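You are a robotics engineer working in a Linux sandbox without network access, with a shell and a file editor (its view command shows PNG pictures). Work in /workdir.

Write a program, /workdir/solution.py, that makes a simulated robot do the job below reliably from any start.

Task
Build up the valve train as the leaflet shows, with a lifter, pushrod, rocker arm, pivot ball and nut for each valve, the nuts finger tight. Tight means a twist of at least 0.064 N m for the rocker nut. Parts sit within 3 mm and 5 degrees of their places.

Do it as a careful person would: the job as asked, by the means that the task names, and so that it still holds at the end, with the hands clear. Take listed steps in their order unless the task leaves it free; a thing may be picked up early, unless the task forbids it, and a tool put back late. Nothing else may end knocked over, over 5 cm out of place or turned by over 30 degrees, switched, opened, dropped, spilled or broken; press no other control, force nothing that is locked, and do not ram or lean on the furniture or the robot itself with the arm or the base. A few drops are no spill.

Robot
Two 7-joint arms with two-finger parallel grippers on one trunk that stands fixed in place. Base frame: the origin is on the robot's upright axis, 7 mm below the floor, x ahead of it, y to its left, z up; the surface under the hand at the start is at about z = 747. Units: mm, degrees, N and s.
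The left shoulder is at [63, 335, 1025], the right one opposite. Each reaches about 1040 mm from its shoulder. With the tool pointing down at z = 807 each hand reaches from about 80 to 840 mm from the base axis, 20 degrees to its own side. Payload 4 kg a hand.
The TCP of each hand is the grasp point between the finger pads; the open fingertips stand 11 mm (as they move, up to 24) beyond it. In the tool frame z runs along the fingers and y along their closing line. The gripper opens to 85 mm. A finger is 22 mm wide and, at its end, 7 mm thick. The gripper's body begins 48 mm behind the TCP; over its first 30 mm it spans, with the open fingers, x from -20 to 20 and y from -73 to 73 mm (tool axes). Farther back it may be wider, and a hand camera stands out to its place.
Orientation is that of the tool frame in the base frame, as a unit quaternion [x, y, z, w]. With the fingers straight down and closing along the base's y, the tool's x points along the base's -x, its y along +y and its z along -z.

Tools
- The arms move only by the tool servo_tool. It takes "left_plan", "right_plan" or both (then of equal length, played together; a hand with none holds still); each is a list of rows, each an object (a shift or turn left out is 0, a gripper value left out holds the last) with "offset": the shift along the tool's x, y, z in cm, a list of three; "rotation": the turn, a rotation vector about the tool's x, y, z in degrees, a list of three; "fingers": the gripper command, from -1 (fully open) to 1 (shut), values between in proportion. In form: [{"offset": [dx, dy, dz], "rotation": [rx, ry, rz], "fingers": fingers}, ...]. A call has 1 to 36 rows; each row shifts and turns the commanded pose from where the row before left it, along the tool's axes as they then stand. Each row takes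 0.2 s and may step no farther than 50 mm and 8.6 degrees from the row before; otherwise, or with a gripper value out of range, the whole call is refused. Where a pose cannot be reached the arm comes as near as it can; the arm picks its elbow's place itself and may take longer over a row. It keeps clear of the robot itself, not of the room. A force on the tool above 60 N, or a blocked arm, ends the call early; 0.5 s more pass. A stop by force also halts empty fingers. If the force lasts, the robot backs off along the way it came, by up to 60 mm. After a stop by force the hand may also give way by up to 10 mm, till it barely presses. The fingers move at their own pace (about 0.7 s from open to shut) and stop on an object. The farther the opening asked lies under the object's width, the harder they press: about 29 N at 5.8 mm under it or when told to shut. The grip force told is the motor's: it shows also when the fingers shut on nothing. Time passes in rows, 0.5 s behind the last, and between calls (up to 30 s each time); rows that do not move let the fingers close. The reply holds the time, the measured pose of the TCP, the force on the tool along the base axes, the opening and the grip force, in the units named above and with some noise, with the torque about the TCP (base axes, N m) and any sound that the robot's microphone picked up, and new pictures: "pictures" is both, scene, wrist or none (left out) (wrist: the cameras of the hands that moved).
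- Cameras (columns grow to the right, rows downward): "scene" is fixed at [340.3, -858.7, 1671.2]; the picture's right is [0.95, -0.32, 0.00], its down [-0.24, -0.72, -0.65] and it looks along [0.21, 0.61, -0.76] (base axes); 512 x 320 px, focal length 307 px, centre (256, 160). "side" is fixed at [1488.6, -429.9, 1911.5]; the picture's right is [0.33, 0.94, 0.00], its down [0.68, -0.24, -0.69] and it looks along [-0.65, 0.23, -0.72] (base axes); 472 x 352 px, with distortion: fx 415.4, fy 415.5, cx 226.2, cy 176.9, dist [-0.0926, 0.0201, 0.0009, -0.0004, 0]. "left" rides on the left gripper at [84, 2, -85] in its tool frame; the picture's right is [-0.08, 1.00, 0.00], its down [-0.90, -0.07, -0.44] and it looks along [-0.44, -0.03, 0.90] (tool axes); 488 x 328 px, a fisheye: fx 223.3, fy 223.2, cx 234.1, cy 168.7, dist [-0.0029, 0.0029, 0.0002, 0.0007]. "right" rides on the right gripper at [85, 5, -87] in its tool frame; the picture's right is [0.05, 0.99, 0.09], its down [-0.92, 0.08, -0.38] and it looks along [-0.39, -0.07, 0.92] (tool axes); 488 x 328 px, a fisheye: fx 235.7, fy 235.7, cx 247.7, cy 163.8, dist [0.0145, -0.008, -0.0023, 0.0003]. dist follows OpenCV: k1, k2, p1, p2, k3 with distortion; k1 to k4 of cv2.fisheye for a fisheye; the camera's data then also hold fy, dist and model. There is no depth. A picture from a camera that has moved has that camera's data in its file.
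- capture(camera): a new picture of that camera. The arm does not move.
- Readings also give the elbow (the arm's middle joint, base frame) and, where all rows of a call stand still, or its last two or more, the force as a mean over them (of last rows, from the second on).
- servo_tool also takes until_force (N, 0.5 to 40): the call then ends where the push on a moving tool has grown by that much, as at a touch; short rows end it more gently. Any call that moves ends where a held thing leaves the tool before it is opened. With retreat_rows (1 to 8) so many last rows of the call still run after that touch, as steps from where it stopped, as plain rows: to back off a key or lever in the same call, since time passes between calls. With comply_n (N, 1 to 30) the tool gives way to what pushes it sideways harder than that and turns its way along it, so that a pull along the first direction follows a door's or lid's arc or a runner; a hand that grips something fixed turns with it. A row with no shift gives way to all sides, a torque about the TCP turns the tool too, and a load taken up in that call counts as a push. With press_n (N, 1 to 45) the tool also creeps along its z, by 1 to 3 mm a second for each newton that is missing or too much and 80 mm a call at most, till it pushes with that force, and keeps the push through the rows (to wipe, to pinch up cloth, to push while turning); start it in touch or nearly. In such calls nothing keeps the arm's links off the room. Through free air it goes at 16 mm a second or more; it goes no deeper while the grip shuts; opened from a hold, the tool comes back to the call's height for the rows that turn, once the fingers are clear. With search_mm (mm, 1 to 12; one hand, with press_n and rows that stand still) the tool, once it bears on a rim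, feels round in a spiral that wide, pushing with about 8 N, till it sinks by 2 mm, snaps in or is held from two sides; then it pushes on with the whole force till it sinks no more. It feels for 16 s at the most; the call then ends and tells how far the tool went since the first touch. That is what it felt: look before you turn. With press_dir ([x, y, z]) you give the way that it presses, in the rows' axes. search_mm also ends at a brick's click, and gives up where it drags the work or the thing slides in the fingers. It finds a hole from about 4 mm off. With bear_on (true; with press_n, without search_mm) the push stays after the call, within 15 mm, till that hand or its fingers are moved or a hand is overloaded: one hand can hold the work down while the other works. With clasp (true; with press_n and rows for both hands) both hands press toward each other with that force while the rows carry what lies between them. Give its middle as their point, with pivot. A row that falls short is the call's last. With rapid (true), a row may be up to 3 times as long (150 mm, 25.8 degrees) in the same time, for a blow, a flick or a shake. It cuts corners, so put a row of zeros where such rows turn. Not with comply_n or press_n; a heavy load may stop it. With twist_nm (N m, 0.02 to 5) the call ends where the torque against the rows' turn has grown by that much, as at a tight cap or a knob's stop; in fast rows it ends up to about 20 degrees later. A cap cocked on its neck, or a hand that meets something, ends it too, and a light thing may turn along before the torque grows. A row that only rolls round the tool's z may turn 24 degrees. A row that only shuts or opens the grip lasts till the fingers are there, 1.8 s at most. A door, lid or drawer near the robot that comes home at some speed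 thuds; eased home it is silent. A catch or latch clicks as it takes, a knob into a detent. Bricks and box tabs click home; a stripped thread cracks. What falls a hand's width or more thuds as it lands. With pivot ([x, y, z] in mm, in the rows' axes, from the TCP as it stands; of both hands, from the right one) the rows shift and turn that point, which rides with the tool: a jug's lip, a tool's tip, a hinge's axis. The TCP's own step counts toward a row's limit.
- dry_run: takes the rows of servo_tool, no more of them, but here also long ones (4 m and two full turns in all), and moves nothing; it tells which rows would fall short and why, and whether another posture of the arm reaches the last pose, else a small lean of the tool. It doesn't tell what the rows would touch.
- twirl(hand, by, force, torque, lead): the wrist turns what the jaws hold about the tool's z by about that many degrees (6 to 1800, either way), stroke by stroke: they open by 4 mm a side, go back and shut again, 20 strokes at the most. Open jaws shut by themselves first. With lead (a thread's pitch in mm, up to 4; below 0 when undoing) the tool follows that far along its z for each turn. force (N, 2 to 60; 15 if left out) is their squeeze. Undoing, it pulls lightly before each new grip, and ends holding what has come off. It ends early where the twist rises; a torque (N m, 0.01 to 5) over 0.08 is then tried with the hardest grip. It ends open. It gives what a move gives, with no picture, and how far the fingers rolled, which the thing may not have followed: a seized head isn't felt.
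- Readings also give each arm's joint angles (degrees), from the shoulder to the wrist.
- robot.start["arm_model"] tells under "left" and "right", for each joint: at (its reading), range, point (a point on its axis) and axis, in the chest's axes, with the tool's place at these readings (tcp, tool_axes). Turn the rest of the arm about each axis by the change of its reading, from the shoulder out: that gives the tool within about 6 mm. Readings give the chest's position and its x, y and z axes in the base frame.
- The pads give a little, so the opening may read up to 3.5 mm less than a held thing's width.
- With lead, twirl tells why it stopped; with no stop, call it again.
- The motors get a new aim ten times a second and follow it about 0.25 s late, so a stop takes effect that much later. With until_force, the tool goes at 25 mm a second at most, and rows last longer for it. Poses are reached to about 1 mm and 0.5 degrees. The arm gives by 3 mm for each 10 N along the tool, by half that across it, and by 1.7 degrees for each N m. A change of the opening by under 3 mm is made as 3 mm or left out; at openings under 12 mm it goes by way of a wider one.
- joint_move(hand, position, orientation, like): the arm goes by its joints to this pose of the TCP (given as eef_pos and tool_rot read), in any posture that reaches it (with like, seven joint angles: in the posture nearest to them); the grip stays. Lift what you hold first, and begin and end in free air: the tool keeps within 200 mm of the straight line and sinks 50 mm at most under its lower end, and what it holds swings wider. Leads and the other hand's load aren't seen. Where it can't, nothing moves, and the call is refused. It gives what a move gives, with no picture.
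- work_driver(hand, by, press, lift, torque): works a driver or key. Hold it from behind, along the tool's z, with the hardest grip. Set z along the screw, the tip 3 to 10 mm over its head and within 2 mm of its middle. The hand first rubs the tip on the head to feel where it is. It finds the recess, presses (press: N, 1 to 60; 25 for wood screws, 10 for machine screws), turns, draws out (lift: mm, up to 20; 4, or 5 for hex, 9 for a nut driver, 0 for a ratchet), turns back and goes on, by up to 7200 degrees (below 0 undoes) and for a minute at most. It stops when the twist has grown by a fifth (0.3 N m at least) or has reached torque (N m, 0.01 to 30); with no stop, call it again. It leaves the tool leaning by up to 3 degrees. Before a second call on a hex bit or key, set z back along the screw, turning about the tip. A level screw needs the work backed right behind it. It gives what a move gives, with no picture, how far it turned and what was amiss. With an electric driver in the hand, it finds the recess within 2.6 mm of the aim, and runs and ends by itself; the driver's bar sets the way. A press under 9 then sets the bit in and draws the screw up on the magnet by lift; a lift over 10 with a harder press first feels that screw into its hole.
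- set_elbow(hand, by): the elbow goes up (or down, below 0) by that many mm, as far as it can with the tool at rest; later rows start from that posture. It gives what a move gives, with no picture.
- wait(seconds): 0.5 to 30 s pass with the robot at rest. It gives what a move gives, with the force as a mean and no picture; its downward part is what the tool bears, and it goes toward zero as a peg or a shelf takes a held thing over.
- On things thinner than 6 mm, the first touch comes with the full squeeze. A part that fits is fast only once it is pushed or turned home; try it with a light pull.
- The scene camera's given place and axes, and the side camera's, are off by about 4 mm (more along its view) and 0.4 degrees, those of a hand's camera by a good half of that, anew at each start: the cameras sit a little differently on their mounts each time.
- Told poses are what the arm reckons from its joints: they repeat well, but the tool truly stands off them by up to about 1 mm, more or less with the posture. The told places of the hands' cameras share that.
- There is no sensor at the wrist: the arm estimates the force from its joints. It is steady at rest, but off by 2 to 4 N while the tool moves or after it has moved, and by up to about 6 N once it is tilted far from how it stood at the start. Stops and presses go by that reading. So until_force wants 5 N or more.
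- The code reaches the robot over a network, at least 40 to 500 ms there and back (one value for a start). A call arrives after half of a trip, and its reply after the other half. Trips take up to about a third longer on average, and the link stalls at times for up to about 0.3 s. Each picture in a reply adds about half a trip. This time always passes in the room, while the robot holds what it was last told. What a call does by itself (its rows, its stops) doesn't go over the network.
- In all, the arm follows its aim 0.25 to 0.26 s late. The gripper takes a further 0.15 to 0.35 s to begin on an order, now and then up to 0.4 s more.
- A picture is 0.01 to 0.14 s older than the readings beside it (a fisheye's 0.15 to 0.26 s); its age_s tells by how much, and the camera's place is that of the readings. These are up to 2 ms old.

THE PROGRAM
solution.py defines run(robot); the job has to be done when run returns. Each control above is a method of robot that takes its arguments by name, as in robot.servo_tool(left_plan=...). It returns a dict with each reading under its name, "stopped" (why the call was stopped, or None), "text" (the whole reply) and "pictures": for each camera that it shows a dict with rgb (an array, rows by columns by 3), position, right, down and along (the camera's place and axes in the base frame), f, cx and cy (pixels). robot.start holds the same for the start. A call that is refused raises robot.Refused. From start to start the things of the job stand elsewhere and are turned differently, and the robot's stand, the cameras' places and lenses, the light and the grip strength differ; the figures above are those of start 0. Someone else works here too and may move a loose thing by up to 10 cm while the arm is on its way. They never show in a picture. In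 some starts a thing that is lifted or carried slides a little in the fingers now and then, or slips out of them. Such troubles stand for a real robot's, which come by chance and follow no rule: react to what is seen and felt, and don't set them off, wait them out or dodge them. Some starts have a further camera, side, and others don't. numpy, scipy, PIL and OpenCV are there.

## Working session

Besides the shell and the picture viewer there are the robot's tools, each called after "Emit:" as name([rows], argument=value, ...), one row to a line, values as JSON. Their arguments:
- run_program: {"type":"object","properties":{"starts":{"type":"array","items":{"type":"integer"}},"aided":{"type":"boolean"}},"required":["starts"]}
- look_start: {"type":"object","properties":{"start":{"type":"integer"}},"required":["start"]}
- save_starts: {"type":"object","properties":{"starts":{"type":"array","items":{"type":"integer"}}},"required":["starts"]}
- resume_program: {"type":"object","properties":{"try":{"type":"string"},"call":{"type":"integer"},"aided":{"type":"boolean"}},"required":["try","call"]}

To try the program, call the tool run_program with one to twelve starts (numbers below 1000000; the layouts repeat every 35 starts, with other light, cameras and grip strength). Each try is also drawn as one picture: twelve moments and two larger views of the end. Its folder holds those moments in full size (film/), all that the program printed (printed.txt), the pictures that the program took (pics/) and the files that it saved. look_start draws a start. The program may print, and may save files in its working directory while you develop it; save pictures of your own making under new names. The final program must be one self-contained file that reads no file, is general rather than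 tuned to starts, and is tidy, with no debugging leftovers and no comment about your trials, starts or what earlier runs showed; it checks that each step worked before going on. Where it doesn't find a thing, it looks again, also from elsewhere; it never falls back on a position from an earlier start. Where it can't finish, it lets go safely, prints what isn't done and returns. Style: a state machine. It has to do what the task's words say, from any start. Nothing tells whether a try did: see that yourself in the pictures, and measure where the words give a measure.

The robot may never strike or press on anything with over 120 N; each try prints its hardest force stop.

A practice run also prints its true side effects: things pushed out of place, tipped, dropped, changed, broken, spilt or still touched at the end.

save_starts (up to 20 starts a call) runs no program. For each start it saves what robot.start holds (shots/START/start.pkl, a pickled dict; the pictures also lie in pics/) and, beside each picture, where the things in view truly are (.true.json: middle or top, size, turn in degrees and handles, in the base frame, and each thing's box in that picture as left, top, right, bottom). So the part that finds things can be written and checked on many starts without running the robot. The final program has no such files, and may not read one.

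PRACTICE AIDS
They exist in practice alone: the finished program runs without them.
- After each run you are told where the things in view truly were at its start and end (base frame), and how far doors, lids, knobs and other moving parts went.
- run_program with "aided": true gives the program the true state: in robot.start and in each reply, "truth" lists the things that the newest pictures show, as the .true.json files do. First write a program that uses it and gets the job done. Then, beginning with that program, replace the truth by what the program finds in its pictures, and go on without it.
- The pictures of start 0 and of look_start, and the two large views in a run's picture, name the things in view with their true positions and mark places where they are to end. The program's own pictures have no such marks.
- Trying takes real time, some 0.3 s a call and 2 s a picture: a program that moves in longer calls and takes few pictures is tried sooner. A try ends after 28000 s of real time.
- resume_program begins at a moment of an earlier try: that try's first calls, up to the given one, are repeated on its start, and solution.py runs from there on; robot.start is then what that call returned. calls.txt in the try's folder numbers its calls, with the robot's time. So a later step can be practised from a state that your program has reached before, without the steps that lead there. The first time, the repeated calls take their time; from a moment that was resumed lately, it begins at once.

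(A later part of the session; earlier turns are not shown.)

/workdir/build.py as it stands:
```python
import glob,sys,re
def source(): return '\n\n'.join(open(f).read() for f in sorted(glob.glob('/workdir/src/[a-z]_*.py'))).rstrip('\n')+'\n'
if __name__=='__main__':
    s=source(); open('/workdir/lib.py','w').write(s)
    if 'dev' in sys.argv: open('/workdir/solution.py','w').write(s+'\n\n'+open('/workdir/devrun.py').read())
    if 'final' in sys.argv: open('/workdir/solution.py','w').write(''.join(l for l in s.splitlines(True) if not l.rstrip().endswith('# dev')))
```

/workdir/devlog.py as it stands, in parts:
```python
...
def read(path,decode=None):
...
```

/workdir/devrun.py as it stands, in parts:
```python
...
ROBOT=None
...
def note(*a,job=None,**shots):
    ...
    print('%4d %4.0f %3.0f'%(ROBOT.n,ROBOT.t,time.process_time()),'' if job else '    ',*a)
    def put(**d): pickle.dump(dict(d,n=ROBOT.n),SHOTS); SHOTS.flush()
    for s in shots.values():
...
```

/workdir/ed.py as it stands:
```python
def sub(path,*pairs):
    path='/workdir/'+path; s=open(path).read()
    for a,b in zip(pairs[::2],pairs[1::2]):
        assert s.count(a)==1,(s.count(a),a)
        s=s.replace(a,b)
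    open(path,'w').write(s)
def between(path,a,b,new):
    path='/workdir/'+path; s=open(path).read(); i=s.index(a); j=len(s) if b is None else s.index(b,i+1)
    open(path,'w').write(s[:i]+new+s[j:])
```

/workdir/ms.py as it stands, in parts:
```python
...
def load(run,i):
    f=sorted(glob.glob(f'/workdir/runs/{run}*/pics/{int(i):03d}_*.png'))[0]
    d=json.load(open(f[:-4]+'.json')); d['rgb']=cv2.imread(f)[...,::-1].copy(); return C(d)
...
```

View /workdir/runs/038_start87/film.png

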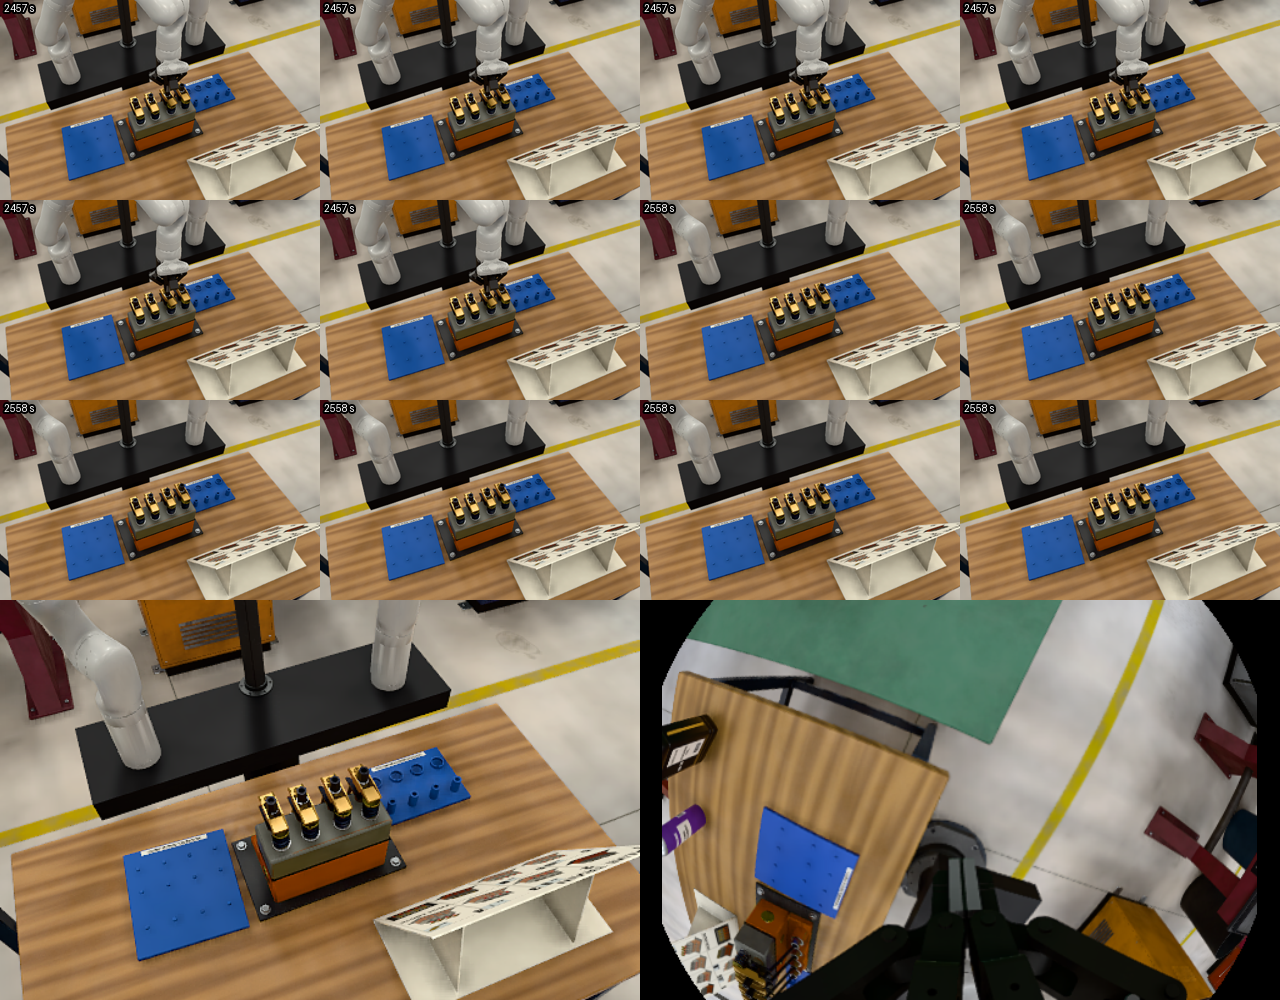

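Emit:
run_program(starts=[93,94,95,96,97,98,99,100,101,102,103,104])

```text
start 93: the program ran to its end; ended at 2445 s after 818 calls; force stops 0; side effects: none; picture: runs/039_start93/film.png
truly, at the start (base frame, mm): hydraulic lifter middle [687.0, 170.0, 755.0], turned 100.0 degrees; pushrod middle [645.0, 115.0, 808.0], turned -80.0 degrees; pressed rocker arm middle [738.0, -334.0, 740.0], turned 7.0 degrees; pivot ball middle [402.0, -453.0, 736.0], turned -83.0 degrees; hydraulic lifter middle [540.0, 106.0, 765.0], turned -92.0 degrees; pushrod middle [653.0, 68.0, 808.0], turned -80.0 degrees; pressed rocker arm middle [718.0, -430.0, 740.0], turned 100.0 degrees; pivot ball middle [445.0, -363.0, 736.0], turned 21.0 degrees; hydraulic lifter middle [499.0, -12.0, 755.0], turned 82.0 degrees; pushrod middle [661.0, 21.0, 808.0], turned -80.0 degrees; pressed rocker arm middle [519.0, -365.0, 746.0], turned -51.0 degrees; pivot ball middle [574.0, -661.0, 736.0], turned 158.0 degrees; hydraulic lifter middle [435.0, 68.0, 755.0], turned 176.0 degrees; pushrod middle [670.0, -26.0, 808.0], turned -80.0 degrees; pressed rocker arm middle [753.0, -547.0, 740.0], turned 6.0 degrees; pivot ball middle [650.0, -680.0, 736.0], turned -6.0 degrees
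truly, at the end (base frame, mm): hydraulic lifter middle [537.0, -189.0, 782.0], turned -150.0 degrees; pushrod middle [550.0, -246.0, 864.0], turned -112.0 degrees; pressed rocker arm middle [601.0, -193.0, 930.0], turned -94.0 degrees; pivot ball middle [590.0, -249.0, 929.0], turned -17.0 degrees; hydraulic lifter middle [541.0, -139.0, 782.0], turned 54.0 degrees; pushrod middle [554.0, -190.0, 864.0], turned -109.0 degrees; pressed rocker arm middle [603.0, -144.0, 930.0], turned -94.0 degrees; pivot ball middle [595.0, -193.0, 929.0], turned 57.0 degrees; hydraulic lifter middle [529.0, -294.0, 782.0], turned 150.0 degrees; pushrod middle [547.0, -296.0, 864.0], turned -124.0 degrees; pressed rocker arm middle [597.0, -249.0, 930.0], turned -94.0 degrees; pivot ball middle [587.0, -298.0, 929.0], turned 33.0 degrees; hydraulic lifter middle [533.0, -245.0, 782.0], turned 51.0 degrees; pushrod middle [558.0, -141.0, 864.0], turned -111.0 degrees; pressed rocker arm middle [591.0, -298.0, 930.0], turned -94.0 degrees; rocker nut middle [594.0, -193.0, 947.0], turned 171.0 degrees
PICK: the rocker arm is no longer where it was
Done: every part is in its place, and every nut is down and finger tight

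start 94: the program ran to its end; ended at 349 s after 153 calls; force stops 0; side effects: none; picture: runs/039_start94/film.png
truly, at the start (base frame, mm): hydraulic lifter middle [342.0, 0.0, 764.0], turned -172.0 degrees; pushrod middle [605.0, 152.0, 817.0], turned -87.0 degrees; pressed rocker arm middle [685.0, -374.0, 748.0], turned 61.0 degrees; pivot ball middle [294.0, -288.0, 745.0], turned -12.0 degrees; hydraulic lifter middle [413.0, 183.0, 764.0], turned 179.0 degrees; pushrod middle [608.0, 104.0, 817.0], turned -87.0 degrees; pressed rocker arm middle [550.0, -326.0, 756.0], turned -71.0 degrees; pivot ball middle [375.0, -309.0, 745.0], turned 110.0 degrees; hydraulic lifter middle [581.0, 22.0, 773.0], turned 46.0 degrees; pushrod middle [611.0, 55.0, 817.0], turned -87.0 degrees; pressed rocker arm middle [322.0, -382.0, 748.0], turned 113.0 degrees; pivot ball middle [364.0, -228.0, 745.0], turned -161.0 degrees; hydraulic lifter middle [331.0, 67.0, 764.0], turned -108.0 degrees; pushrod middle [614.0, 7.0, 817.0], turned -87.0 degrees; pressed rocker arm middle [336.0, -597.0, 748.0], turned 7.0 degrees; pivot ball middle [697.0, -597.0, 745.0], turned -134.0 degrees
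truly, at the end (base frame, mm): hydraulic lifter middle [342.0, 0.0, 764.0], turned -172.0 degrees; pushrod middle [604.0, 177.0, 817.0], turned -77.0 degrees; pressed rocker arm middle [685.0, -374.0, 748.0], turned 61.0 degrees; pivot ball middle [294.0, -288.0, 745.0], turned -12.0 degrees; hydraulic lifter middle [450.0, -163.0, 791.0], turned -117.0 degrees; pushrod middle [614.0, 129.0, 817.0], turned -78.0 degrees; pressed rocker arm middle [550.0, -326.0, 756.0], turned -71.0 degrees; pivot ball middle [375.0, -309.0, 745.0], turned 110.0 degrees; hydraulic lifter middle [599.0, 44.0, 773.0], turned 54.0 degrees; pushrod middle [623.0, 83.0, 817.0], turned -86.0 degrees; pressed rocker arm middle [322.0, -382.0, 748.0], turned 113.0 degrees; pivot ball middle [364.0, -228.0, 745.0], turned -161.0 degrees; hydraulic lifter middle [454.0, -219.0, 791.0], turned -8.0 degrees; pushrod middle [633.0, 35.0, 817.0], turned -91.0 degrees; pressed rocker arm middle [336.0, -597.0, 748.0], turned 7.0 degrees; pivot ball middle [697.0, -597.0, 745.0], turned -134.0 degrees
PICK: the left hand fell short: None
INSPECT: the left hand fell short: None
INSPECT: the left hand fell short: None
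SURVEY: the left hand fell short: None
SURVEY: the left hand fell short: None
SURVEY: the left hand fell short: None
SURVEY: the left hand fell short: None
SURVEY: the left hand fell short: None
SURVEY: the left hand fell short: None
SURVEY: the left hand fell short: None
SURVEY: the left hand fell short: None
SURVEY: the left hand fell short: None
SURVEY: the left hand fell short: None
Not done: 2 x lifter not put on
Not done: 4 x pushrod not put on
Not done: 4 x rocker arm not put on
Not done: 4 x pivot ball not put on
Not done: 4 x nut not put on
Not done: 4 x rocker arm not seen square under a tight nut

start 95: the program ran to its end; ended at 2581 s after 964 calls; force stops 0; side effects: none; picture: runs/039_start95/film.png
truly, at the start (base frame, mm): hydraulic lifter middle [273.0, 149.0, 766.0], turned 159.0 degrees; pushrod middle [506.0, 386.0, 820.0], turned -105.0 degrees; pressed rocker arm middle [650.0, -58.0, 751.0], turned -50.0 degrees; pivot ball middle [358.0, -179.0, 757.0], turned 111.0 degrees; hydraulic lifter middle [336.0, 170.0, 766.0], turned 82.0 degrees; pushrod middle [494.0, 339.0, 820.0], turned -105.0 degrees; pressed rocker arm middle [286.0, -247.0, 751.0], turned -159.0 degrees; pivot ball middle [589.0, -133.0, 747.0], turned 38.0 degrees; hydraulic lifter middle [626.0, 336.0, 766.0], turned 149.0 degrees; pushrod middle [481.0, 291.0, 820.0], turned -105.0 degrees; pressed rocker arm middle [366.0, -443.0, 751.0], turned 150.0 degrees; pivot ball middle [385.0, -91.0, 755.0], turned -143.0 degrees; hydraulic lifter middle [546.0, 255.0, 766.0], turned -64.0 degrees; pushrod middle [469.0, 244.0, 820.0], turned -105.0 degrees; pressed rocker arm middle [524.0, -321.0, 761.0], turned 162.0 degrees; pivot ball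 middle [351.0, -125.0, 757.0], turned -36.0 degrees
truly, at the end (base frame, mm): hydraulic lifter middle [404.0, 123.0, 794.0], turned -13.0 degrees; pushrod middle [421.0, -36.0, 878.0], turned 120.0 degrees; pressed rocker arm middle [468.0, 122.0, 945.0], turned -90.0 degrees; pivot ball middle [463.0, 72.0, 944.0], turned 153.0 degrees; hydraulic lifter middle [404.0, 72.0, 794.0], turned -109.0 degrees; pushrod middle [421.0, 15.0, 878.0], turned 88.0 degrees; pressed rocker arm middle [469.0, 72.0, 945.0], turned -90.0 degrees; pivot ball middle [462.0, -37.0, 944.0], turned 154.0 degrees; hydraulic lifter middle [403.0, -36.0, 794.0], turned -148.0 degrees; pushrod middle [421.0, 72.0, 878.0], turned 90.0 degrees; pressed rocker arm middle [468.0, -36.0, 945.0], turned -91.0 degrees; pivot ball middle [463.0, 122.0, 944.0], turned -55.0 degrees; hydraulic lifter middle [403.0, 15.0, 794.0], turned 10.0 degrees; pushrod middle [422.0, 123.0, 878.0], turned 98.0 degrees; pressed rocker arm middle [468.0, 15.0, 945.0], turned -90.0 degrees; pivot ball middle [462.0, 15.0, 944.0], turned 29.0 degrees
FIT: the right hand fell short: stopped in row 4 (right hand): the held thing left the tool; the commanded pose is now the measured one
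FIT: the left hand fell short: stopped in row 3 (left hand): the held thing left the tool; the commanded pose is now the measured one
Done: every part is in its place, and every nut is down and finger tight

start 96: the program ran to its end; ended at 2520 s after 846 calls; force stops 0; side effects: none; picture: runs/039_start96/film.png
truly, at the start (base frame, mm): hydraulic lifter middle [480.0, 431.0, 762.0], turned -51.0 degrees; pushrod middle [555.0, 319.0, 817.0], turned -89.0 degrees; pressed rocker arm middle [432.0, -2.0, 747.0], turned -55.0 degrees; pivot ball middle [391.0, -317.0, 753.0], turned 48.0 degrees; hydraulic lifter middle [661.0, 451.0, 762.0], turned -58.0 degrees; pushrod middle [556.0, 269.0, 817.0], turned -89.0 degrees; pressed rocker arm middle [705.0, -358.0, 747.0], turned -3.0 degrees; pivot ball middle [411.0, -74.0, 743.0], turned -143.0 degrees; hydraulic lifter middle [515.0, 370.0, 762.0], turned -79.0 degrees; pushrod middle [557.0, 219.0, 817.0], turned -89.0 degrees; pressed rocker arm middle [748.0, -159.0, 747.0], turned 169.0 degrees; hydraulic lifter middle [656.0, 290.0, 762.0], turned -155.0 degrees; pushrod middle [559.0, 170.0, 817.0], turned -89.0 degrees; pressed rocker arm middle [528.0, -308.0, 757.0], turned 112.0 degrees; pivot ball middle [514.0, -134.0, 751.0], turned -10.0 degrees; rocker nut middle [543.0, -447.0, 746.0], turned 44.0 degrees
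truly, at the end (base frame, mm): hydraulic lifter middle [498.0, -38.0, 790.0], turned 106.0 degrees; pushrod middle [517.0, -89.0, 875.0], turned 93.0 degrees; pressed rocker arm middle [563.0, -37.0, 943.0], turned -90.0 degrees; pivot ball middle [557.0, 20.0, 942.0], turned 145.0 degrees; hydraulic lifter middle [499.0, -90.0, 790.0], turned 95.0 degrees; pushrod middle [516.0, -38.0, 875.0], turned 90.0 degrees; pressed rocker arm middle [561.0, 72.0, 943.0], turned -89.0 degrees; pivot ball middle [558.0, -89.0, 942.0], turned 73.0 degrees; hydraulic lifter middle [498.0, 19.0, 790.0], turned 38.0 degrees; pushrod middle [516.0, 20.0, 875.0], turned -162.0 degrees; pressed rocker arm middle [563.0, -89.0, 943.0], turned -90.0 degrees; hydraulic lifter middle [497.0, 71.0, 790.0], turned -3.0 degrees; pushrod middle [515.0, 71.0, 875.0], turned -113.0 degrees; pressed rocker arm middle [563.0, 20.0, 943.0], turned -89.0 degrees; pivot ball middle [557.0, 71.0, 942.0], turned -103.0 degrees; rocker nut middle [557.0, 71.0, 961.0], turned 147.0 degrees
Done: every part is in its place, and every nut is down and finger tight

start 97: the program ran to its end; ended at 2458 s after 794 calls; force stops 0; side effects: none; picture: runs/039_start97/film.png
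truly, at the start (base frame, mm): hydraulic lifter middle [546.0, 298.0, 768.0], turned -101.0 degrees; pushrod middle [480.0, 325.0, 819.0], turned -95.0 degrees; pressed rocker arm middle [618.0, -94.0, 753.0], turned -133.0 degrees; pivot ball middle [270.0, 97.0, 750.0], turned 85.0 degrees; hydraulic lifter middle [310.0, 433.0, 768.0], turned 51.0 degrees; pushrod middle [475.0, 279.0, 819.0], turned -95.0 degrees; pressed rocker arm middle [374.0, -450.0, 753.0], turned -32.0 degrees; pivot ball middle [339.0, -146.0, 750.0], turned -82.0 degrees; hydraulic lifter middle [319.0, 254.0, 768.0], turned -165.0 degrees; pushrod middle [471.0, 233.0, 819.0], turned -95.0 degrees; pressed rocker arm middle [479.0, -447.0, 753.0], turned 12.0 degrees; pivot ball middle [286.0, -346.0, 750.0], turned 111.0 degrees; hydraulic lifter middle [534.0, 248.0, 768.0], turned 102.0 degrees; pushrod middle [467.0, 187.0, 819.0], turned -95.0 degrees; pressed rocker arm middle [435.0, -165.0, 762.0], turned 41.0 degrees; pivot ball middle [351.0, -343.0, 759.0], turned -128.0 degrees
truly, at the end (base frame, mm): hydraulic lifter middle [411.0, -34.0, 794.0], turned 35.0 degrees; pushrod middle [429.0, -81.0, 873.0], turned 73.0 degrees; pressed rocker arm middle [468.0, 70.0, 936.0], turned -88.0 degrees; pivot ball middle [464.0, 22.0, 936.0], turned 85.0 degrees; hydraulic lifter middle [413.0, -82.0, 794.0], turned 171.0 degrees; pushrod middle [427.0, -33.0, 873.0], turned 75.0 degrees; pressed rocker arm middle [473.0, -79.0, 936.0], turned -88.0 degrees; pivot ball middle [467.0, -32.0, 936.0], turned -76.0 degrees; hydraulic lifter middle [409.0, 20.0, 794.0], turned 81.0 degrees; pushrod middle [425.0, 21.0, 873.0], turned -107.0 degrees; pressed rocker arm middle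 [470.0, 22.0, 936.0], turned -87.0 degrees; pivot ball middle [469.0, -80.0, 936.0], turned 117.0 degrees; hydraulic lifter middle [407.0, 68.0, 794.0], turned -7.0 degrees; pushrod middle [423.0, 68.0, 873.0], turned 92.0 degrees; pressed rocker arm middle [472.0, -31.0, 936.0], turned -88.0 degrees; pivot ball middle [463.0, 70.0, 936.0], turned 85.0 degrees
Done: every part is in its place, and every nut is down and finger tight

start 98: the program ran to its end; ended at 3143 s after 1159 calls; force stops 0; side effects: none; picture: runs/039_start98/film.png
truly, at the start (base frame, mm): hydraulic lifter middle [593.0, 131.0, 761.0], turned 8.0 degrees; pushrod middle [484.0, 205.0, 821.0], turned -78.0 degrees; pressed rocker arm middle [620.0, -357.0, 745.0], turned -126.0 degrees; pivot ball middle [392.0, -364.0, 751.0], turned -154.0 degrees; hydraulic lifter middle [600.0, 43.0, 761.0], turned -64.0 degrees; pushrod middle [496.0, 153.0, 821.0], turned -78.0 degrees; pressed rocker arm middle [662.0, -471.0, 744.0], turned -50.0 degrees; pivot ball middle [601.0, -503.0, 744.0], turned 92.0 degrees; hydraulic lifter middle [446.0, -50.0, 770.0], turned -10.0 degrees; pushrod middle [507.0, 100.0, 821.0], turned -78.0 degrees; pressed rocker arm middle [329.0, -478.0, 745.0], turned -79.0 degrees; pivot ball middle [414.0, -468.0, 751.0], turned 107.0 degrees; hydraulic lifter middle [291.0, 151.0, 761.0], turned -107.0 degrees; pushrod middle [519.0, 47.0, 821.0], turned -78.0 degrees; pressed rocker arm middle [367.0, -516.0, 755.0], turned -91.0 degrees; pivot ball middle [440.0, -645.0, 740.0], turned -25.0 degrees
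truly, at the end (base frame, mm): hydraulic lifter middle [440.0, -152.0, 792.0], turned -69.0 degrees; pushrod middle [458.0, -96.0, 884.0], turned 74.0 degrees; pressed rocker arm middle [509.0, -95.0, 958.0], turned -89.0 degrees; pivot ball middle [505.0, -151.0, 957.0], turned -66.0 degrees; hydraulic lifter middle [441.0, -215.0, 792.0], turned 174.0 degrees; pushrod middle [459.0, -152.0, 884.0], turned -106.0 degrees; pressed rocker arm middle [511.0, -151.0, 958.0], turned -89.0 degrees; pivot ball middle [504.0, -95.0, 957.0], turned 57.0 degrees; hydraulic lifter middle [439.0, -96.0, 792.0], turned 66.0 degrees; pushrod middle [460.0, -215.0, 884.0], turned -108.0 degrees; pressed rocker arm middle [510.0, -213.0, 958.0], turned -89.0 degrees; pivot ball middle [506.0, -213.0, 957.0], turned 66.0 degrees; hydraulic lifter middle [442.0, -271.0, 792.0], turned 147.0 degrees; pushrod middle [461.0, -271.0, 884.0], turned -121.0 degrees; pressed rocker arm middle [513.0, -269.0, 958.0], turned -90.0 degrees; pivot ball middle [506.0, -270.0, 957.0], turned 57.0 degrees
FIT: the left hand fell short: stopped in row 5 (left hand): the held thing left the tool; the commanded pose is now the measured one
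FIT: the right hand fell short: stopped (right hand): the held thing left the tool; the commanded pose is now the measured one
Done: every part is in its place, and every nut is down and finger tight

start 99: the program ran to its end; ended at 2975 s after 1047 calls; force stops 0; side effects: none; picture: runs/039_start99/film.png
truly, at the start (base frame, mm): hydraulic lifter middle [545.0, 320.0, 765.0], turned -159.0 degrees; pushrod middle [622.0, 244.0, 809.0], turned -132.0 degrees; pressed rocker arm middle [439.0, -261.0, 746.0], turned -176.0 degrees; pivot ball middle [360.0, 11.0, 736.0], turned 122.0 degrees; hydraulic lifter middle [354.0, 67.0, 755.0], turned 141.0 degrees; pushrod middle [589.0, 208.0, 809.0], turned -132.0 degrees; pressed rocker arm middle [441.0, -521.0, 740.0], turned 33.0 degrees; pivot ball middle [357.0, -459.0, 746.0], turned 172.0 degrees; hydraulic lifter middle [429.0, 61.0, 763.0], turned 157.0 degrees; pushrod middle [556.0, 171.0, 809.0], turned -132.0 degrees; pressed rocker arm middle [547.0, -454.0, 750.0], turned -36.0 degrees; hydraulic lifter middle [420.0, 236.0, 755.0], turned 4.0 degrees; pushrod middle [523.0, 135.0, 809.0], turned -132.0 degrees; pressed rocker arm middle [283.0, -403.0, 740.0], turned 148.0 degrees; pivot ball middle [478.0, -423.0, 746.0], turned 73.0 degrees; rocker nut middle [290.0, -124.0, 739.0], turned -127.0 degrees
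truly, at the end (base frame, mm): hydraulic lifter middle [444.0, -155.0, 783.0], turned 99.0 degrees; pushrod middle [462.0, -157.0, 866.0], turned -59.0 degrees; pressed rocker arm middle [517.0, -52.0, 933.0], turned -94.0 degrees; pivot ball middle [503.0, -159.0, 933.0], turned 81.0 degrees; hydraulic lifter middle [451.0, -48.0, 783.0], turned -42.0 degrees; pushrod middle [472.0, 2.0, 866.0], turned -142.0 degrees; pressed rocker arm middle [520.0, -2.0, 933.0], turned -95.0 degrees; pivot ball middle [513.0, -1.0, 933.0], turned 104.0 degrees; hydraulic lifter middle [455.0, 3.0, 783.0], turned 141.0 degrees; pushrod middle [469.0, -50.0, 866.0], turned 106.0 degrees; pressed rocker arm middle [511.0, -108.0, 933.0], turned -94.0 degrees; hydraulic lifter middle [448.0, -104.0, 783.0], turned -103.0 degrees; pushrod middle [465.0, -106.0, 866.0], turned -159.0 degrees; pressed rocker arm middle [508.0, -160.0, 933.0], turned -94.0 degrees; pivot ball middle [506.0, -108.0, 933.0], turned 19.0 degrees; rocker nut middle [510.0, -52.0, 951.0], turned 74.0 degrees
FIT: the left hand fell short: stopped in row 1 (left hand): the held thing left the tool; the commanded pose is now the measured one
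FIT: the right hand fell short: stopped (right hand): the held thing left the tool; the commanded pose is now the measured one
Done: every part is in its place, and every nut is down and finger tight

start 100: the program ran to its end; ended at 2595 s after 869 calls; force stops 0; side effects: none; picture: runs/039_start100/film.png
truly, at the start (base frame, mm): hydraulic lifter middle [580.0, 223.0, 774.0], turned 104.0 degrees; pushrod middle [496.0, 255.0, 829.0], turned -71.0 degrees; pressed rocker arm middle [628.0, -256.0, 768.0], turned -127.0 degrees; pivot ball middle [449.0, -124.0, 755.0], turned -178.0 degrees; hydraulic lifter middle [398.0, 124.0, 774.0], turned -177.0 degrees; pushrod middle [512.0, 208.0, 829.0], turned -71.0 degrees; pressed rocker arm middle [510.0, -555.0, 759.0], turned -157.0 degrees; pivot ball middle [739.0, -349.0, 755.0], turned 99.0 degrees; hydraulic lifter middle [579.0, 49.0, 782.0], turned -164.0 degrees; pushrod middle [528.0, 162.0, 829.0], turned -71.0 degrees; pressed rocker arm middle [774.0, -410.0, 759.0], turned -51.0 degrees; pivot ball middle [522.0, -354.0, 765.0], turned 111.0 degrees; hydraulic lifter middle [595.0, 388.0, 774.0], turned -46.0 degrees; pushrod middle [545.0, 115.0, 829.0], turned -71.0 degrees; pressed rocker arm middle [602.0, -432.0, 768.0], turned 55.0 degrees; pivot ball middle [435.0, -271.0, 755.0], turned 152.0 degrees
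truly, at the end (base frame, mm): hydraulic lifter middle [541.0, -61.0, 802.0], turned -121.0 degrees; pushrod middle [554.0, -8.0, 887.0], turned -89.0 degrees; pressed rocker arm middle [605.0, -56.0, 954.0], turned -85.0 degrees; pivot ball middle [595.0, -5.0, 954.0], turned 162.0 degrees; hydraulic lifter middle [537.0, -10.0, 802.0], turned 54.0 degrees; pushrod middle [558.0, -60.0, 886.0], turned -107.0 degrees; pressed rocker arm middle [613.0, -165.0, 954.0], turned -85.0 degrees; hydraulic lifter middle [550.0, -170.0, 802.0], turned -64.0 degrees; pushrod middle [563.0, -117.0, 887.0], turned -102.0 degrees; pressed rocker arm middle [609.0, -113.0, 954.0], turned -85.0 degrees; pivot ball middle [608.0, -165.0, 954.0], turned -7.0 degrees; hydraulic lifter middle [545.0, -119.0, 802.0], turned -117.0 degrees; pushrod middle [567.0, -169.0, 886.0], turned -119.0 degrees; pressed rocker arm middle [600.0, -5.0, 954.0], turned -85.0 degrees; pivot ball middle [600.0, -56.0, 954.0], turned 100.0 degrees; rocker nut middle [605.0, -114.0, 972.0], turned 98.0 degrees
Done: every part is in its place, and every nut is down and finger tight

start 101: the program ran to its end; ended at 2557 s after 959 calls; force stops 0; side effects: none; picture: runs/039_start101/film.png
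truly, at the start (base frame, mm): hydraulic lifter middle [587.0, 144.0, 762.0], turned -76.0 degrees; pushrod middle [499.0, 278.0, 818.0], turned -90.0 degrees; pressed rocker arm middle [396.0, -561.0, 746.0], turned 105.0 degrees; pivot ball middle [340.0, -117.0, 743.0], turned 81.0 degrees; hydraulic lifter middle [653.0, 198.0, 762.0], turned 14.0 degrees; pushrod middle [499.0, 227.0, 818.0], turned -90.0 degrees; pressed rocker arm middle [405.0, -334.0, 756.0], turned 50.0 degrees; pivot ball middle [593.0, -296.0, 743.0], turned 5.0 degrees; hydraulic lifter middle [404.0, -112.0, 762.0], turned -92.0 degrees; pushrod middle [500.0, 176.0, 818.0], turned -90.0 degrees; pressed rocker arm middle [455.0, -269.0, 755.0], turned -69.0 degrees; pivot ball middle [624.0, -522.0, 743.0], turned -131.0 degrees; hydraulic lifter middle [382.0, 267.0, 773.0], turned -145.0 degrees; pushrod middle [500.0, 125.0, 818.0], turned -90.0 degrees; pressed rocker arm middle [582.0, -457.0, 756.0], turned -116.0 degrees; pivot ball middle [743.0, -259.0, 743.0], turned -2.0 degrees
truly, at the end (base frame, mm): hydraulic lifter middle [475.0, -82.0, 791.0], turned 0.0 degrees; pushrod middle [493.0, -83.0, 878.0], turned 80.0 degrees; pressed rocker arm middle [534.0, -198.0, 948.0], turned -93.0 degrees; pivot ball middle [538.0, -32.0, 947.0], turned 105.0 degrees; hydraulic lifter middle [471.0, -141.0, 791.0], turned 60.0 degrees; pushrod middle [496.0, -30.0, 878.0], turned -108.0 degrees; pressed rocker arm middle [543.0, -33.0, 948.0], turned -93.0 degrees; pivot ball middle [532.0, -144.0, 947.0], turned 110.0 degrees; hydraulic lifter middle [477.0, -29.0, 791.0], turned -15.0 degrees; pushrod middle [489.0, -141.0, 878.0], turned -113.0 degrees; pressed rocker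 arm middle [538.0, -145.0, 948.0], turned -94.0 degrees; pivot ball middle [529.0, -197.0, 947.0], turned -87.0 degrees; hydraulic lifter middle [468.0, -194.0, 791.0], turned 8.0 degrees; pushrod middle [486.0, -195.0, 878.0], turned -112.0 degrees; pressed rocker arm middle [541.0, -86.0, 948.0], turned -94.0 degrees; pivot ball middle [535.0, -85.0, 947.0], turned -57.0 degrees
FIT: the right hand fell short: stopped (right hand): the held thing left the tool; the commanded pose is now the measured one
Done: every part is in its place, and every nut is down and finger tight

start 102: the program ran to its end; ended at 3060 s after 1073 calls; force stops 0; side effects: none; picture: runs/039_start102/film.png
truly, at the start (base frame, mm): hydraulic lifter middle [502.0, 148.0, 781.0], turned -106.0 degrees; pushrod middle [575.0, 348.0, 829.0], turned -98.0 degrees; pressed rocker arm middle [598.0, 36.0, 762.0], turned -163.0 degrees; pivot ball middle [375.0, -30.0, 754.0], turned -41.0 degrees; hydraulic lifter middle [664.0, 42.0, 773.0], turned 109.0 degrees; pushrod middle [568.0, 298.0, 829.0], turned -98.0 degrees; pressed rocker arm middle [696.0, -282.0, 757.0], turned 14.0 degrees; pivot ball middle [558.0, -434.0, 754.0], turned -96.0 degrees; hydraulic lifter middle [284.0, -34.0, 773.0], turned 107.0 degrees; pushrod middle [561.0, 248.0, 829.0], turned -98.0 degrees; pressed rocker arm middle [371.0, -446.0, 757.0], turned -75.0 degrees; pivot ball middle [469.0, -179.0, 757.0], turned 3.0 degrees; hydraulic lifter middle [408.0, 435.0, 773.0], turned -120.0 degrees; pushrod middle [554.0, 198.0, 829.0], turned -98.0 degrees; pressed rocker arm middle [467.0, -231.0, 767.0], turned -59.0 degrees; pivot ball middle [559.0, -153.0, 754.0],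 turned 167.0 degrees
truly, at the end (base frame, mm): hydraulic lifter middle [445.0, -31.0, 802.0], turned -7.0 degrees; pushrod middle [468.0, -82.0, 888.0], turned 89.0 degrees; pressed rocker arm middle [501.0, 85.0, 957.0], turned -84.0 degrees; pivot ball middle [500.0, 33.0, 956.0], turned 165.0 degrees; hydraulic lifter middle [440.0, 26.0, 802.0], turned 39.0 degrees; pushrod middle [463.0, -29.0, 888.0], turned 108.0 degrees; pressed rocker arm middle [510.0, -25.0, 957.0], turned -85.0 degrees; pivot ball middle [510.0, -78.0, 956.0], turned -114.0 degrees; hydraulic lifter middle [435.0, 79.0, 802.0], turned 131.0 degrees; pushrod middle [458.0, 28.0, 888.0], turned 130.0 degrees; pressed rocker arm middle [516.0, -77.0, 957.0], turned -85.0 degrees; hydraulic lifter middle [450.0, -84.0, 802.0], turned -50.0 degrees; pushrod middle [453.0, 81.0, 888.0], turned 58.0 degrees; pressed rocker arm middle [504.0, 33.0, 957.0], turned -84.0 degrees; pivot ball middle [505.0, -26.0, 956.0], turned 78.0 degrees; rocker nut middle [505.0, -26.0, 975.0], turned -146.0 degrees
PICK: the left hand fell short: stopped in row 5 (left hand): the held thing left the tool; the commanded pose is now the measured one
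FIT: the nut does not show in the fingers as it was taken
FIT: the nut has turned in the fingers
FIT: the nut does not go down into its place
FIT: the nut does not go down into its place
INSPECT: the right hand fell short: None
Done: every part is in its place, and every nut is down and finger tight

start 103: the program ran to its end; ended at 2596 s after 875 calls; force stops 0; side effects: none; picture: runs/039_start103/film.png
truly, at the start (base frame, mm): hydraulic lifter middle [367.0, 2.0, 769.0], turned -139.0 degrees; pushrod middle [602.0, 319.0, 822.0], turned -124.0 degrees; pressed rocker arm middle [647.0, -55.0, 753.0], turned -176.0 degrees; pivot ball middle [309.0, -308.0, 750.0], turned -8.0 degrees; hydraulic lifter middle [464.0, 89.0, 776.0], turned 20.0 degrees; pushrod middle [575.0, 278.0, 822.0], turned -124.0 degrees; pressed rocker arm middle [632.0, -269.0, 753.0], turned 131.0 degrees; pivot ball middle [415.0, -450.0, 750.0], turned 134.0 degrees; hydraulic lifter middle [457.0, 297.0, 778.0], turned -65.0 degrees; pushrod middle [547.0, 238.0, 822.0], turned -124.0 degrees; pressed rocker arm middle [335.0, -173.0, 753.0], turned 171.0 degrees; pivot ball middle [442.0, -236.0, 759.0], turned -137.0 degrees; hydraulic lifter middle [339.0, 175.0, 769.0], turned 129.0 degrees; pushrod middle [520.0, 198.0, 822.0], turned -124.0 degrees; pressed rocker arm middle [702.0, -160.0, 753.0], turned 97.0 degrees; pivot ball middle [685.0, -343.0, 750.0], turned 25.0 degrees
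truly, at the end (base frame, mm): 
FIT: no free way for the right hand
FIT: no free way for the right hand
FIT: no free way for the right hand
FIT: no free way for the right hand
Done: every part is in its place, and every nut is down and finger tight

start 104: the program ran to its end; ended at 2754 s after 1013 calls; force stops 0; side effects: none; picture: runs/039_start104/film.png
truly, at the start (base frame, mm): hydraulic lifter middle [439.0, 33.0, 771.0], turned -160.0 degrees; pushrod middle [514.0, 280.0, 822.0], turned -155.0 degrees; pressed rocker arm middle [378.0, 5.0, 751.0], turned 170.0 degrees; pivot ball middle [569.0, -70.0, 750.0], turned 8.0 degrees; hydraulic lifter middle [614.0, 226.0, 763.0], turned -86.0 degrees; pushrod middle [521.0, 219.0, 822.0], turned -93.0 degrees; pressed rocker arm middle [498.0, -464.0, 756.0], turned -160.0 degrees; pivot ball middle [300.0, -150.0, 742.0], turned -125.0 degrees; hydraulic lifter middle [424.0, 378.0, 763.0], turned 64.0 degrees; pushrod middle [508.0, 165.0, 822.0], turned -103.0 degrees; pressed rocker arm middle [641.0, -223.0, 746.0], turned -28.0 degrees; pivot ball middle [315.0, -231.0, 742.0], turned 83.0 degrees; hydraulic lifter middle [547.0, 240.0, 774.0], turned -35.0 degrees; pushrod middle [515.0, 111.0, 822.0], turned -93.0 degrees; pressed rocker arm middle [251.0, -458.0, 746.0], turned 177.0 degrees; pivot ball middle [488.0, -252.0, 750.0], turned 100.0 degrees
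truly, at the end (base frame, mm): hydraulic lifter middle [425.0, -16.0, 793.0], turned -59.0 degrees; pushrod middle [438.0, -136.0, 885.0], turned -89.0 degrees; pressed rocker arm middle [495.0, -19.0, 960.0], turned -93.0 degrees; hydraulic lifter middle [422.0, -72.0, 793.0], turned 32.0 degrees; pushrod middle [441.0, -72.0, 885.0], turned 98.0 degrees; pressed rocker arm middle [487.0, -194.0, 960.0], turned -93.0 degrees; pivot ball middle [486.0, -75.0, 959.0], turned 1.0 degrees; hydraulic lifter middle [415.0, -190.0, 793.0], turned 168.0 degrees; pushrod middle [444.0, -16.0, 885.0], turned 44.0 degrees; pressed rocker arm middle [491.0, -75.0, 959.0], turned -93.0 degrees; pivot ball middle [483.0, -137.0, 959.0], turned 18.0 degrees; hydraulic lifter middle [418.0, -134.0, 793.0], turned 123.0 degrees; pushrod middle [435.0, -191.0, 885.0], turned -57.0 degrees; pressed rocker arm middle [489.0, -138.0, 959.0], turned -93.0 degrees; pivot ball middle [480.0, -194.0, 959.0], turned -157.0 degrees; rocker nut middle [483.0, -138.0, 979.0], turned 175.0 degrees
PICK: the right hand fell short: stopped in row 3 (right hand): the held thing left the tool; the commanded pose is now the measured one
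PICK: the fingers met something above the rocker arm
PICK: the fingers met something above the rocker arm
INSPECT: no way to take the pivot ball
Done: every part is in its place, and every nut is down and finger tight
```

View /workdir/runs/039_start94/film.png

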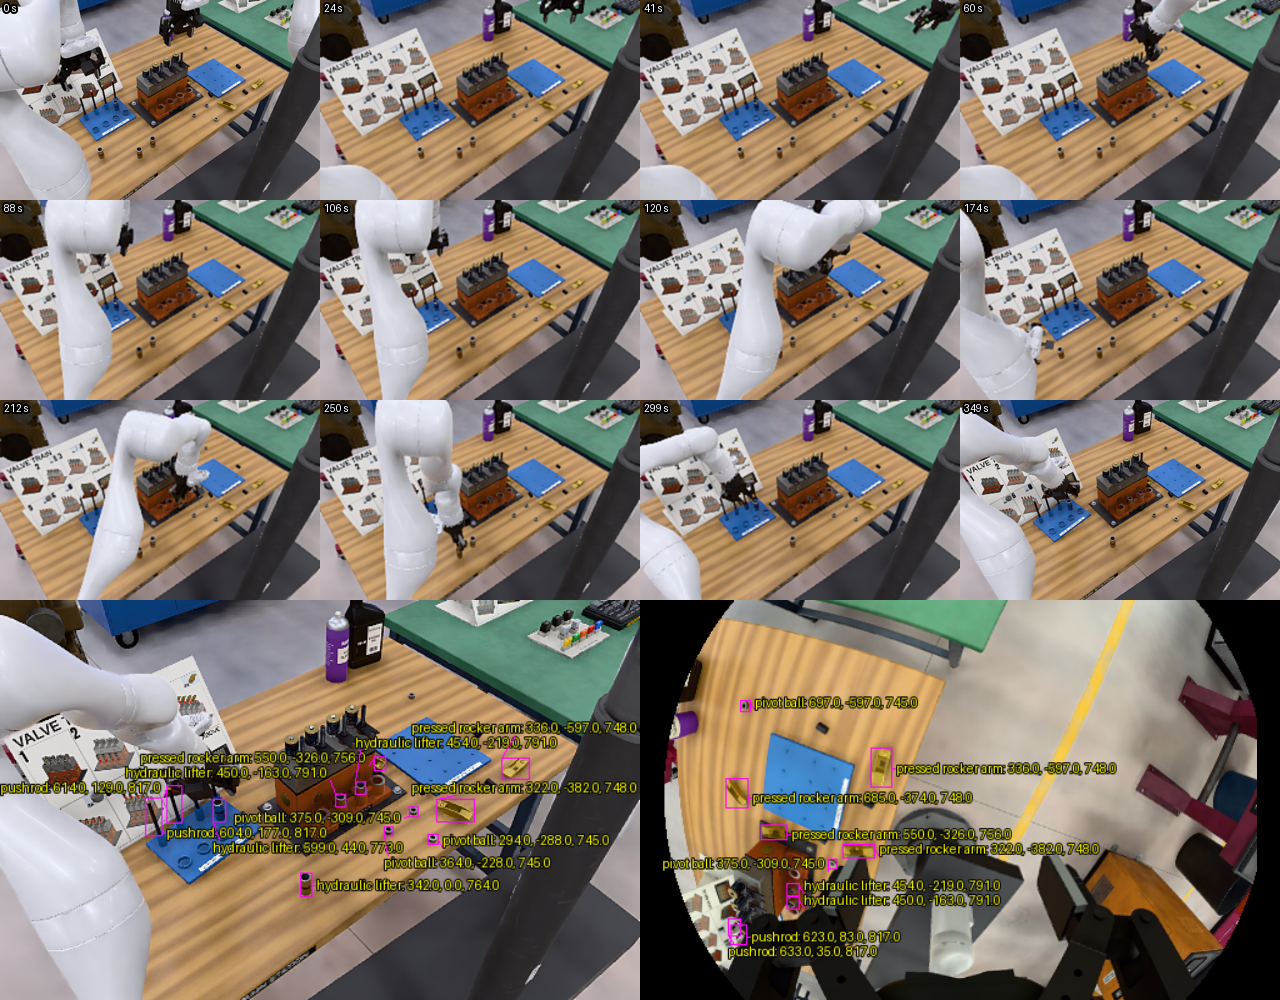

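```bash
cd /workdir; sed -n 95,153p runs/039_start94/calls.txt | awk '{printf "%s %s %s | ",$1,$2,substr($4,1,5)}'; echo; ls runs/039_start94/pics | grep png | tail -12 | tr '\n' ' '
```

```text
95 243.8 joint | 96 244.6 servo | 97 245.6 servo | 98 247.3 servo | 99 248.2 servo | 100 249.2 servo | 101 250.0 servo | 102 251.9 servo | 103 252.9 servo | 104 254.3 servo | 105 255.0 servo | 106 256.4 servo | 107 262.9 joint | 108 269.4 joint | 109 270.4 servo | 110 271.6 joint | 111 273.1 servo | 112 274.1 servo | 113 275.1 servo | 114 280.3 servo | 115 282.0 servo | 116 283.2 servo | 117 284.1 servo | 118 285.9 servo | 119 290.9 joint | 120 293.8 joint | 121 294.8 servo | 122 295.7 servo | 123 298.5 servo | 124 299.4 servo | 125 301.4 servo | 126 302.6 servo | 127 305.1 servo | 128 309.0 servo | 129 314.3 servo | 130 318.2 servo | 131 321.2 servo | 132 322.0 servo | 133 323.2 servo | 134 324.6 servo | 135 325.7 servo | 136 327.1 servo | 137 328.3 servo | 138 329.7 servo | 139 330.9 servo | 140 332.2 servo | 141 333.4 servo | 142 334.8 servo | 143 336.0 servo | 144 337.3 servo | 145 338.5 servo | 146 339.9 servo | 147 341.1 servo | 148 342.4 servo | 149 343.7 servo | 150 345.1 servo | 151 346.2 servo | 152 347.6 servo | 153 349.0 servo | 
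084_left.png 087_left.png 092_left.png 107_left.png 113_left.png 117_left.png 122_left.png 125_left.png 139_left.png 144_left.png 150_left.png 152_left.png 
```

```bash
cd /workdir && python - <<'E'
from ed import *
sub('devrun.py',"    def put(**d): pickle","    if job and os.path.exists('/workdir/stop.txt') and ROBOT.n>int(open('/workdir/stop.txt').read()): raise RuntimeError('cut short')\n    def put(**d): pickle")
E
echo 175 > stop.txt; python build.py dev; python -c "import solution"
```

```text
(no output)
```

Emit:
run_program(starts=[94], aided=true)

```text
start 94: the program ran to its end; ended at 471 s after 195 calls; force stops 0; side effects: none; picture: runs/040_start94/film.png
truly, at the start (base frame, mm): hydraulic lifter middle [342.0, 0.0, 764.0], turned -172.0 degrees; pushrod middle [605.0, 152.0, 817.0], turned -87.0 degrees; pressed rocker arm middle [685.0, -374.0, 748.0], turned 61.0 degrees; pivot ball middle [294.0, -288.0, 745.0], turned -12.0 degrees; hydraulic lifter middle [413.0, 183.0, 764.0], turned 179.0 degrees; pushrod middle [608.0, 104.0, 817.0], turned -87.0 degrees; pressed rocker arm middle [550.0, -326.0, 756.0], turned -71.0 degrees; pivot ball middle [375.0, -309.0, 745.0], turned 110.0 degrees; hydraulic lifter middle [581.0, 22.0, 773.0], turned 46.0 degrees; pushrod middle [611.0, 55.0, 817.0], turned -87.0 degrees; pressed rocker arm middle [322.0, -382.0, 748.0], turned 113.0 degrees; pivot ball middle [364.0, -228.0, 745.0], turned -161.0 degrees; hydraulic lifter middle [331.0, 67.0, 764.0], turned -108.0 degrees; pushrod middle [614.0, 7.0, 817.0], turned -87.0 degrees; pressed rocker arm middle [336.0, -597.0, 748.0], turned 7.0 degrees; pivot ball middle [697.0, -597.0, 745.0], turned -134.0 degrees
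truly, at the end (base frame, mm): hydraulic lifter middle [342.0, 0.0, 764.0], turned -172.0 degrees; pushrod middle [605.0, 152.0, 817.0], turned -87.0 degrees; pressed rocker arm middle [685.0, -374.0, 748.0], turned 61.0 degrees; pivot ball middle [294.0, -288.0, 745.0], turned -12.0 degrees; hydraulic lifter middle [451.0, -163.0, 791.0], turned -77.0 degrees; pushrod middle [608.0, 104.0, 817.0], turned -87.0 degrees; pressed rocker arm middle [550.0, -326.0, 756.0], turned -71.0 degrees; pivot ball middle [375.0, -309.0, 745.0], turned 110.0 degrees; hydraulic lifter middle [581.0, 22.0, 773.0], turned 46.0 degrees; pushrod middle [611.0, 55.0, 817.0], turned -87.0 degrees; pressed rocker arm middle [322.0, -382.0, 748.0], turned 113.0 degrees; pivot ball middle [364.0, -228.0, 745.0], turned -161.0 degrees; hydraulic lifter middle [331.0, 67.0, 764.0], turned -106.0 degrees; pushrod middle [614.0, 7.0, 817.0], turned -87.0 degrees; pressed rocker arm middle [336.0, -597.0, 748.0], turned 7.0 degrees; pivot ball middle [697.0, -597.0, 745.0], turned -134.0 degrees
```

```bash
cd /workdir && rm -f stop.txt; cat > solution.py <<'E'
def run(robot):
    s=robot.start
    print({k:s[k] for k in ('left_eef_pos','left_tool_rot','left_joint angles','left_elbow','left_contact_force','left_finger_gap')}, s['text'].split('chest axes')[-1][60:400])
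E
python - <<'E'
import json,glob,numpy as np
for f in sorted(glob.glob('/workdir/runs/039_start94/pics/*left.json'))[-5:]:
    d=json.load(open(f)); print(f[-13:],{k:np.round(v,2).tolist() for k,v in d.items() if k in('position','along','time_s','time')})
E
grep -v -E "hover|touch|gap|seated|offset" runs/040_start94/out.txt | cut -c1-150 | head -50
```

```text
125_left.json {'position': [335.2, 160.7, 923.2], 'along': [0.01, -0.45, -0.89]}
139_left.json {'position': [364.5, -227.9, 943.1], 'along': [0.44, 0.08, -0.89]}
144_left.json {'position': [364.5, -228.4, 940.9], 'along': [0.44, 0.08, -0.89]}
150_left.json {'position': [534.0, 83.7, 941.7], 'along': [0.18, -0.23, -0.96]}
152_left.json {'position': [642.9, 69.3, 940.8], 'along': [-0.45, -0.19, -0.87]}
   0    0   0  LOCATE
   4   20   3  SURVEY
  58  130   4      engine [ 509.6 -187.9  739.2] s0.965 0.8015055847521427
  58  130  32      found [('pus', 0.7), ('nut', 0.68), ('piv', 0.65), ('pus', 0.64), ('pus', 0.63), ('pus', 0.55), ('nut', 0.55), ('pus', 0.48), ('pus
  58  130  32  CHOOSE
  58  130  32  INSPECT
  67  177  33      inspect lifter [412.3 182.8 763.5] 1.21 [(array([ 0.4, -0.5, -0. ]), 1.53)]
  67  177  33      ends 1.59 2
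  67  177  33      plan l c0 p-5 r-0 w21 o16 v2
  67  177  33  PICK
  76  191  33  FIT
  84  211  34      in hand [-0.  0.] -1.25 0.81
  84  211  34      over seat
  87  219  34      lowered [ 0.3 -0.1 -0.4] [-0.1  0.9  0. ]
  88  220  34  VERIFY
  90  222  34  CHOOSE
  90  222  34  INSPECT
  98  244  34      inspect lifter [330.4  66.6 763.5] 1.23 [(array([ 0.,  0., -0.]), 1.54)]
  98  244  34      ends 1.81 2
  98  244  34      plan l c0 p-5 r0 w21 o16 v1
  98  244  34  PICK
 108  261  35  FIT
FIT: the left hand fell short: stopped in row 2 (left hand): the held thing left the tool; the commanded pose is now the measured one
 109  262  35      trouble 
 109  262  35  RECOVER
 112  266  35  SURVEY
 169  385  66      found [('nut', 0.68), ('pus', 0.67), ('pus', 0.66), ('piv', 0.65), ('nut', 0.57), ('pus', 0.55), ('pus', 0.55), ('pus', 0.48), ('pu
 169  385  66  RECOUNT
 195  471  66  CHOOSE
Traceback (most recent call last):
  File "solution.py", line 2764, in run
    else: ROBOT=devlog.Logged(robot); Job(ROBOT).run()
                                      ~~~~~~~~~~~~~~^^
  File "solution.py", line 2388, in run
    note(self.state.name, job=self)  # dev
    ~~~~^^^^^^^^^^^^^^^^^^^^^^^^^^^
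  File "solution.py", line 2720, in note
    if job and os.path.exists('/workdir/stop.txt') and ROBOT.n>int(open('/workdir/stop.txt').read()): raise RuntimeError('cut short')
                                                                                                      ^^^^^^^^^^^^^^^^^^^^^^^^^^^^^^^
RuntimeError: cut short
```

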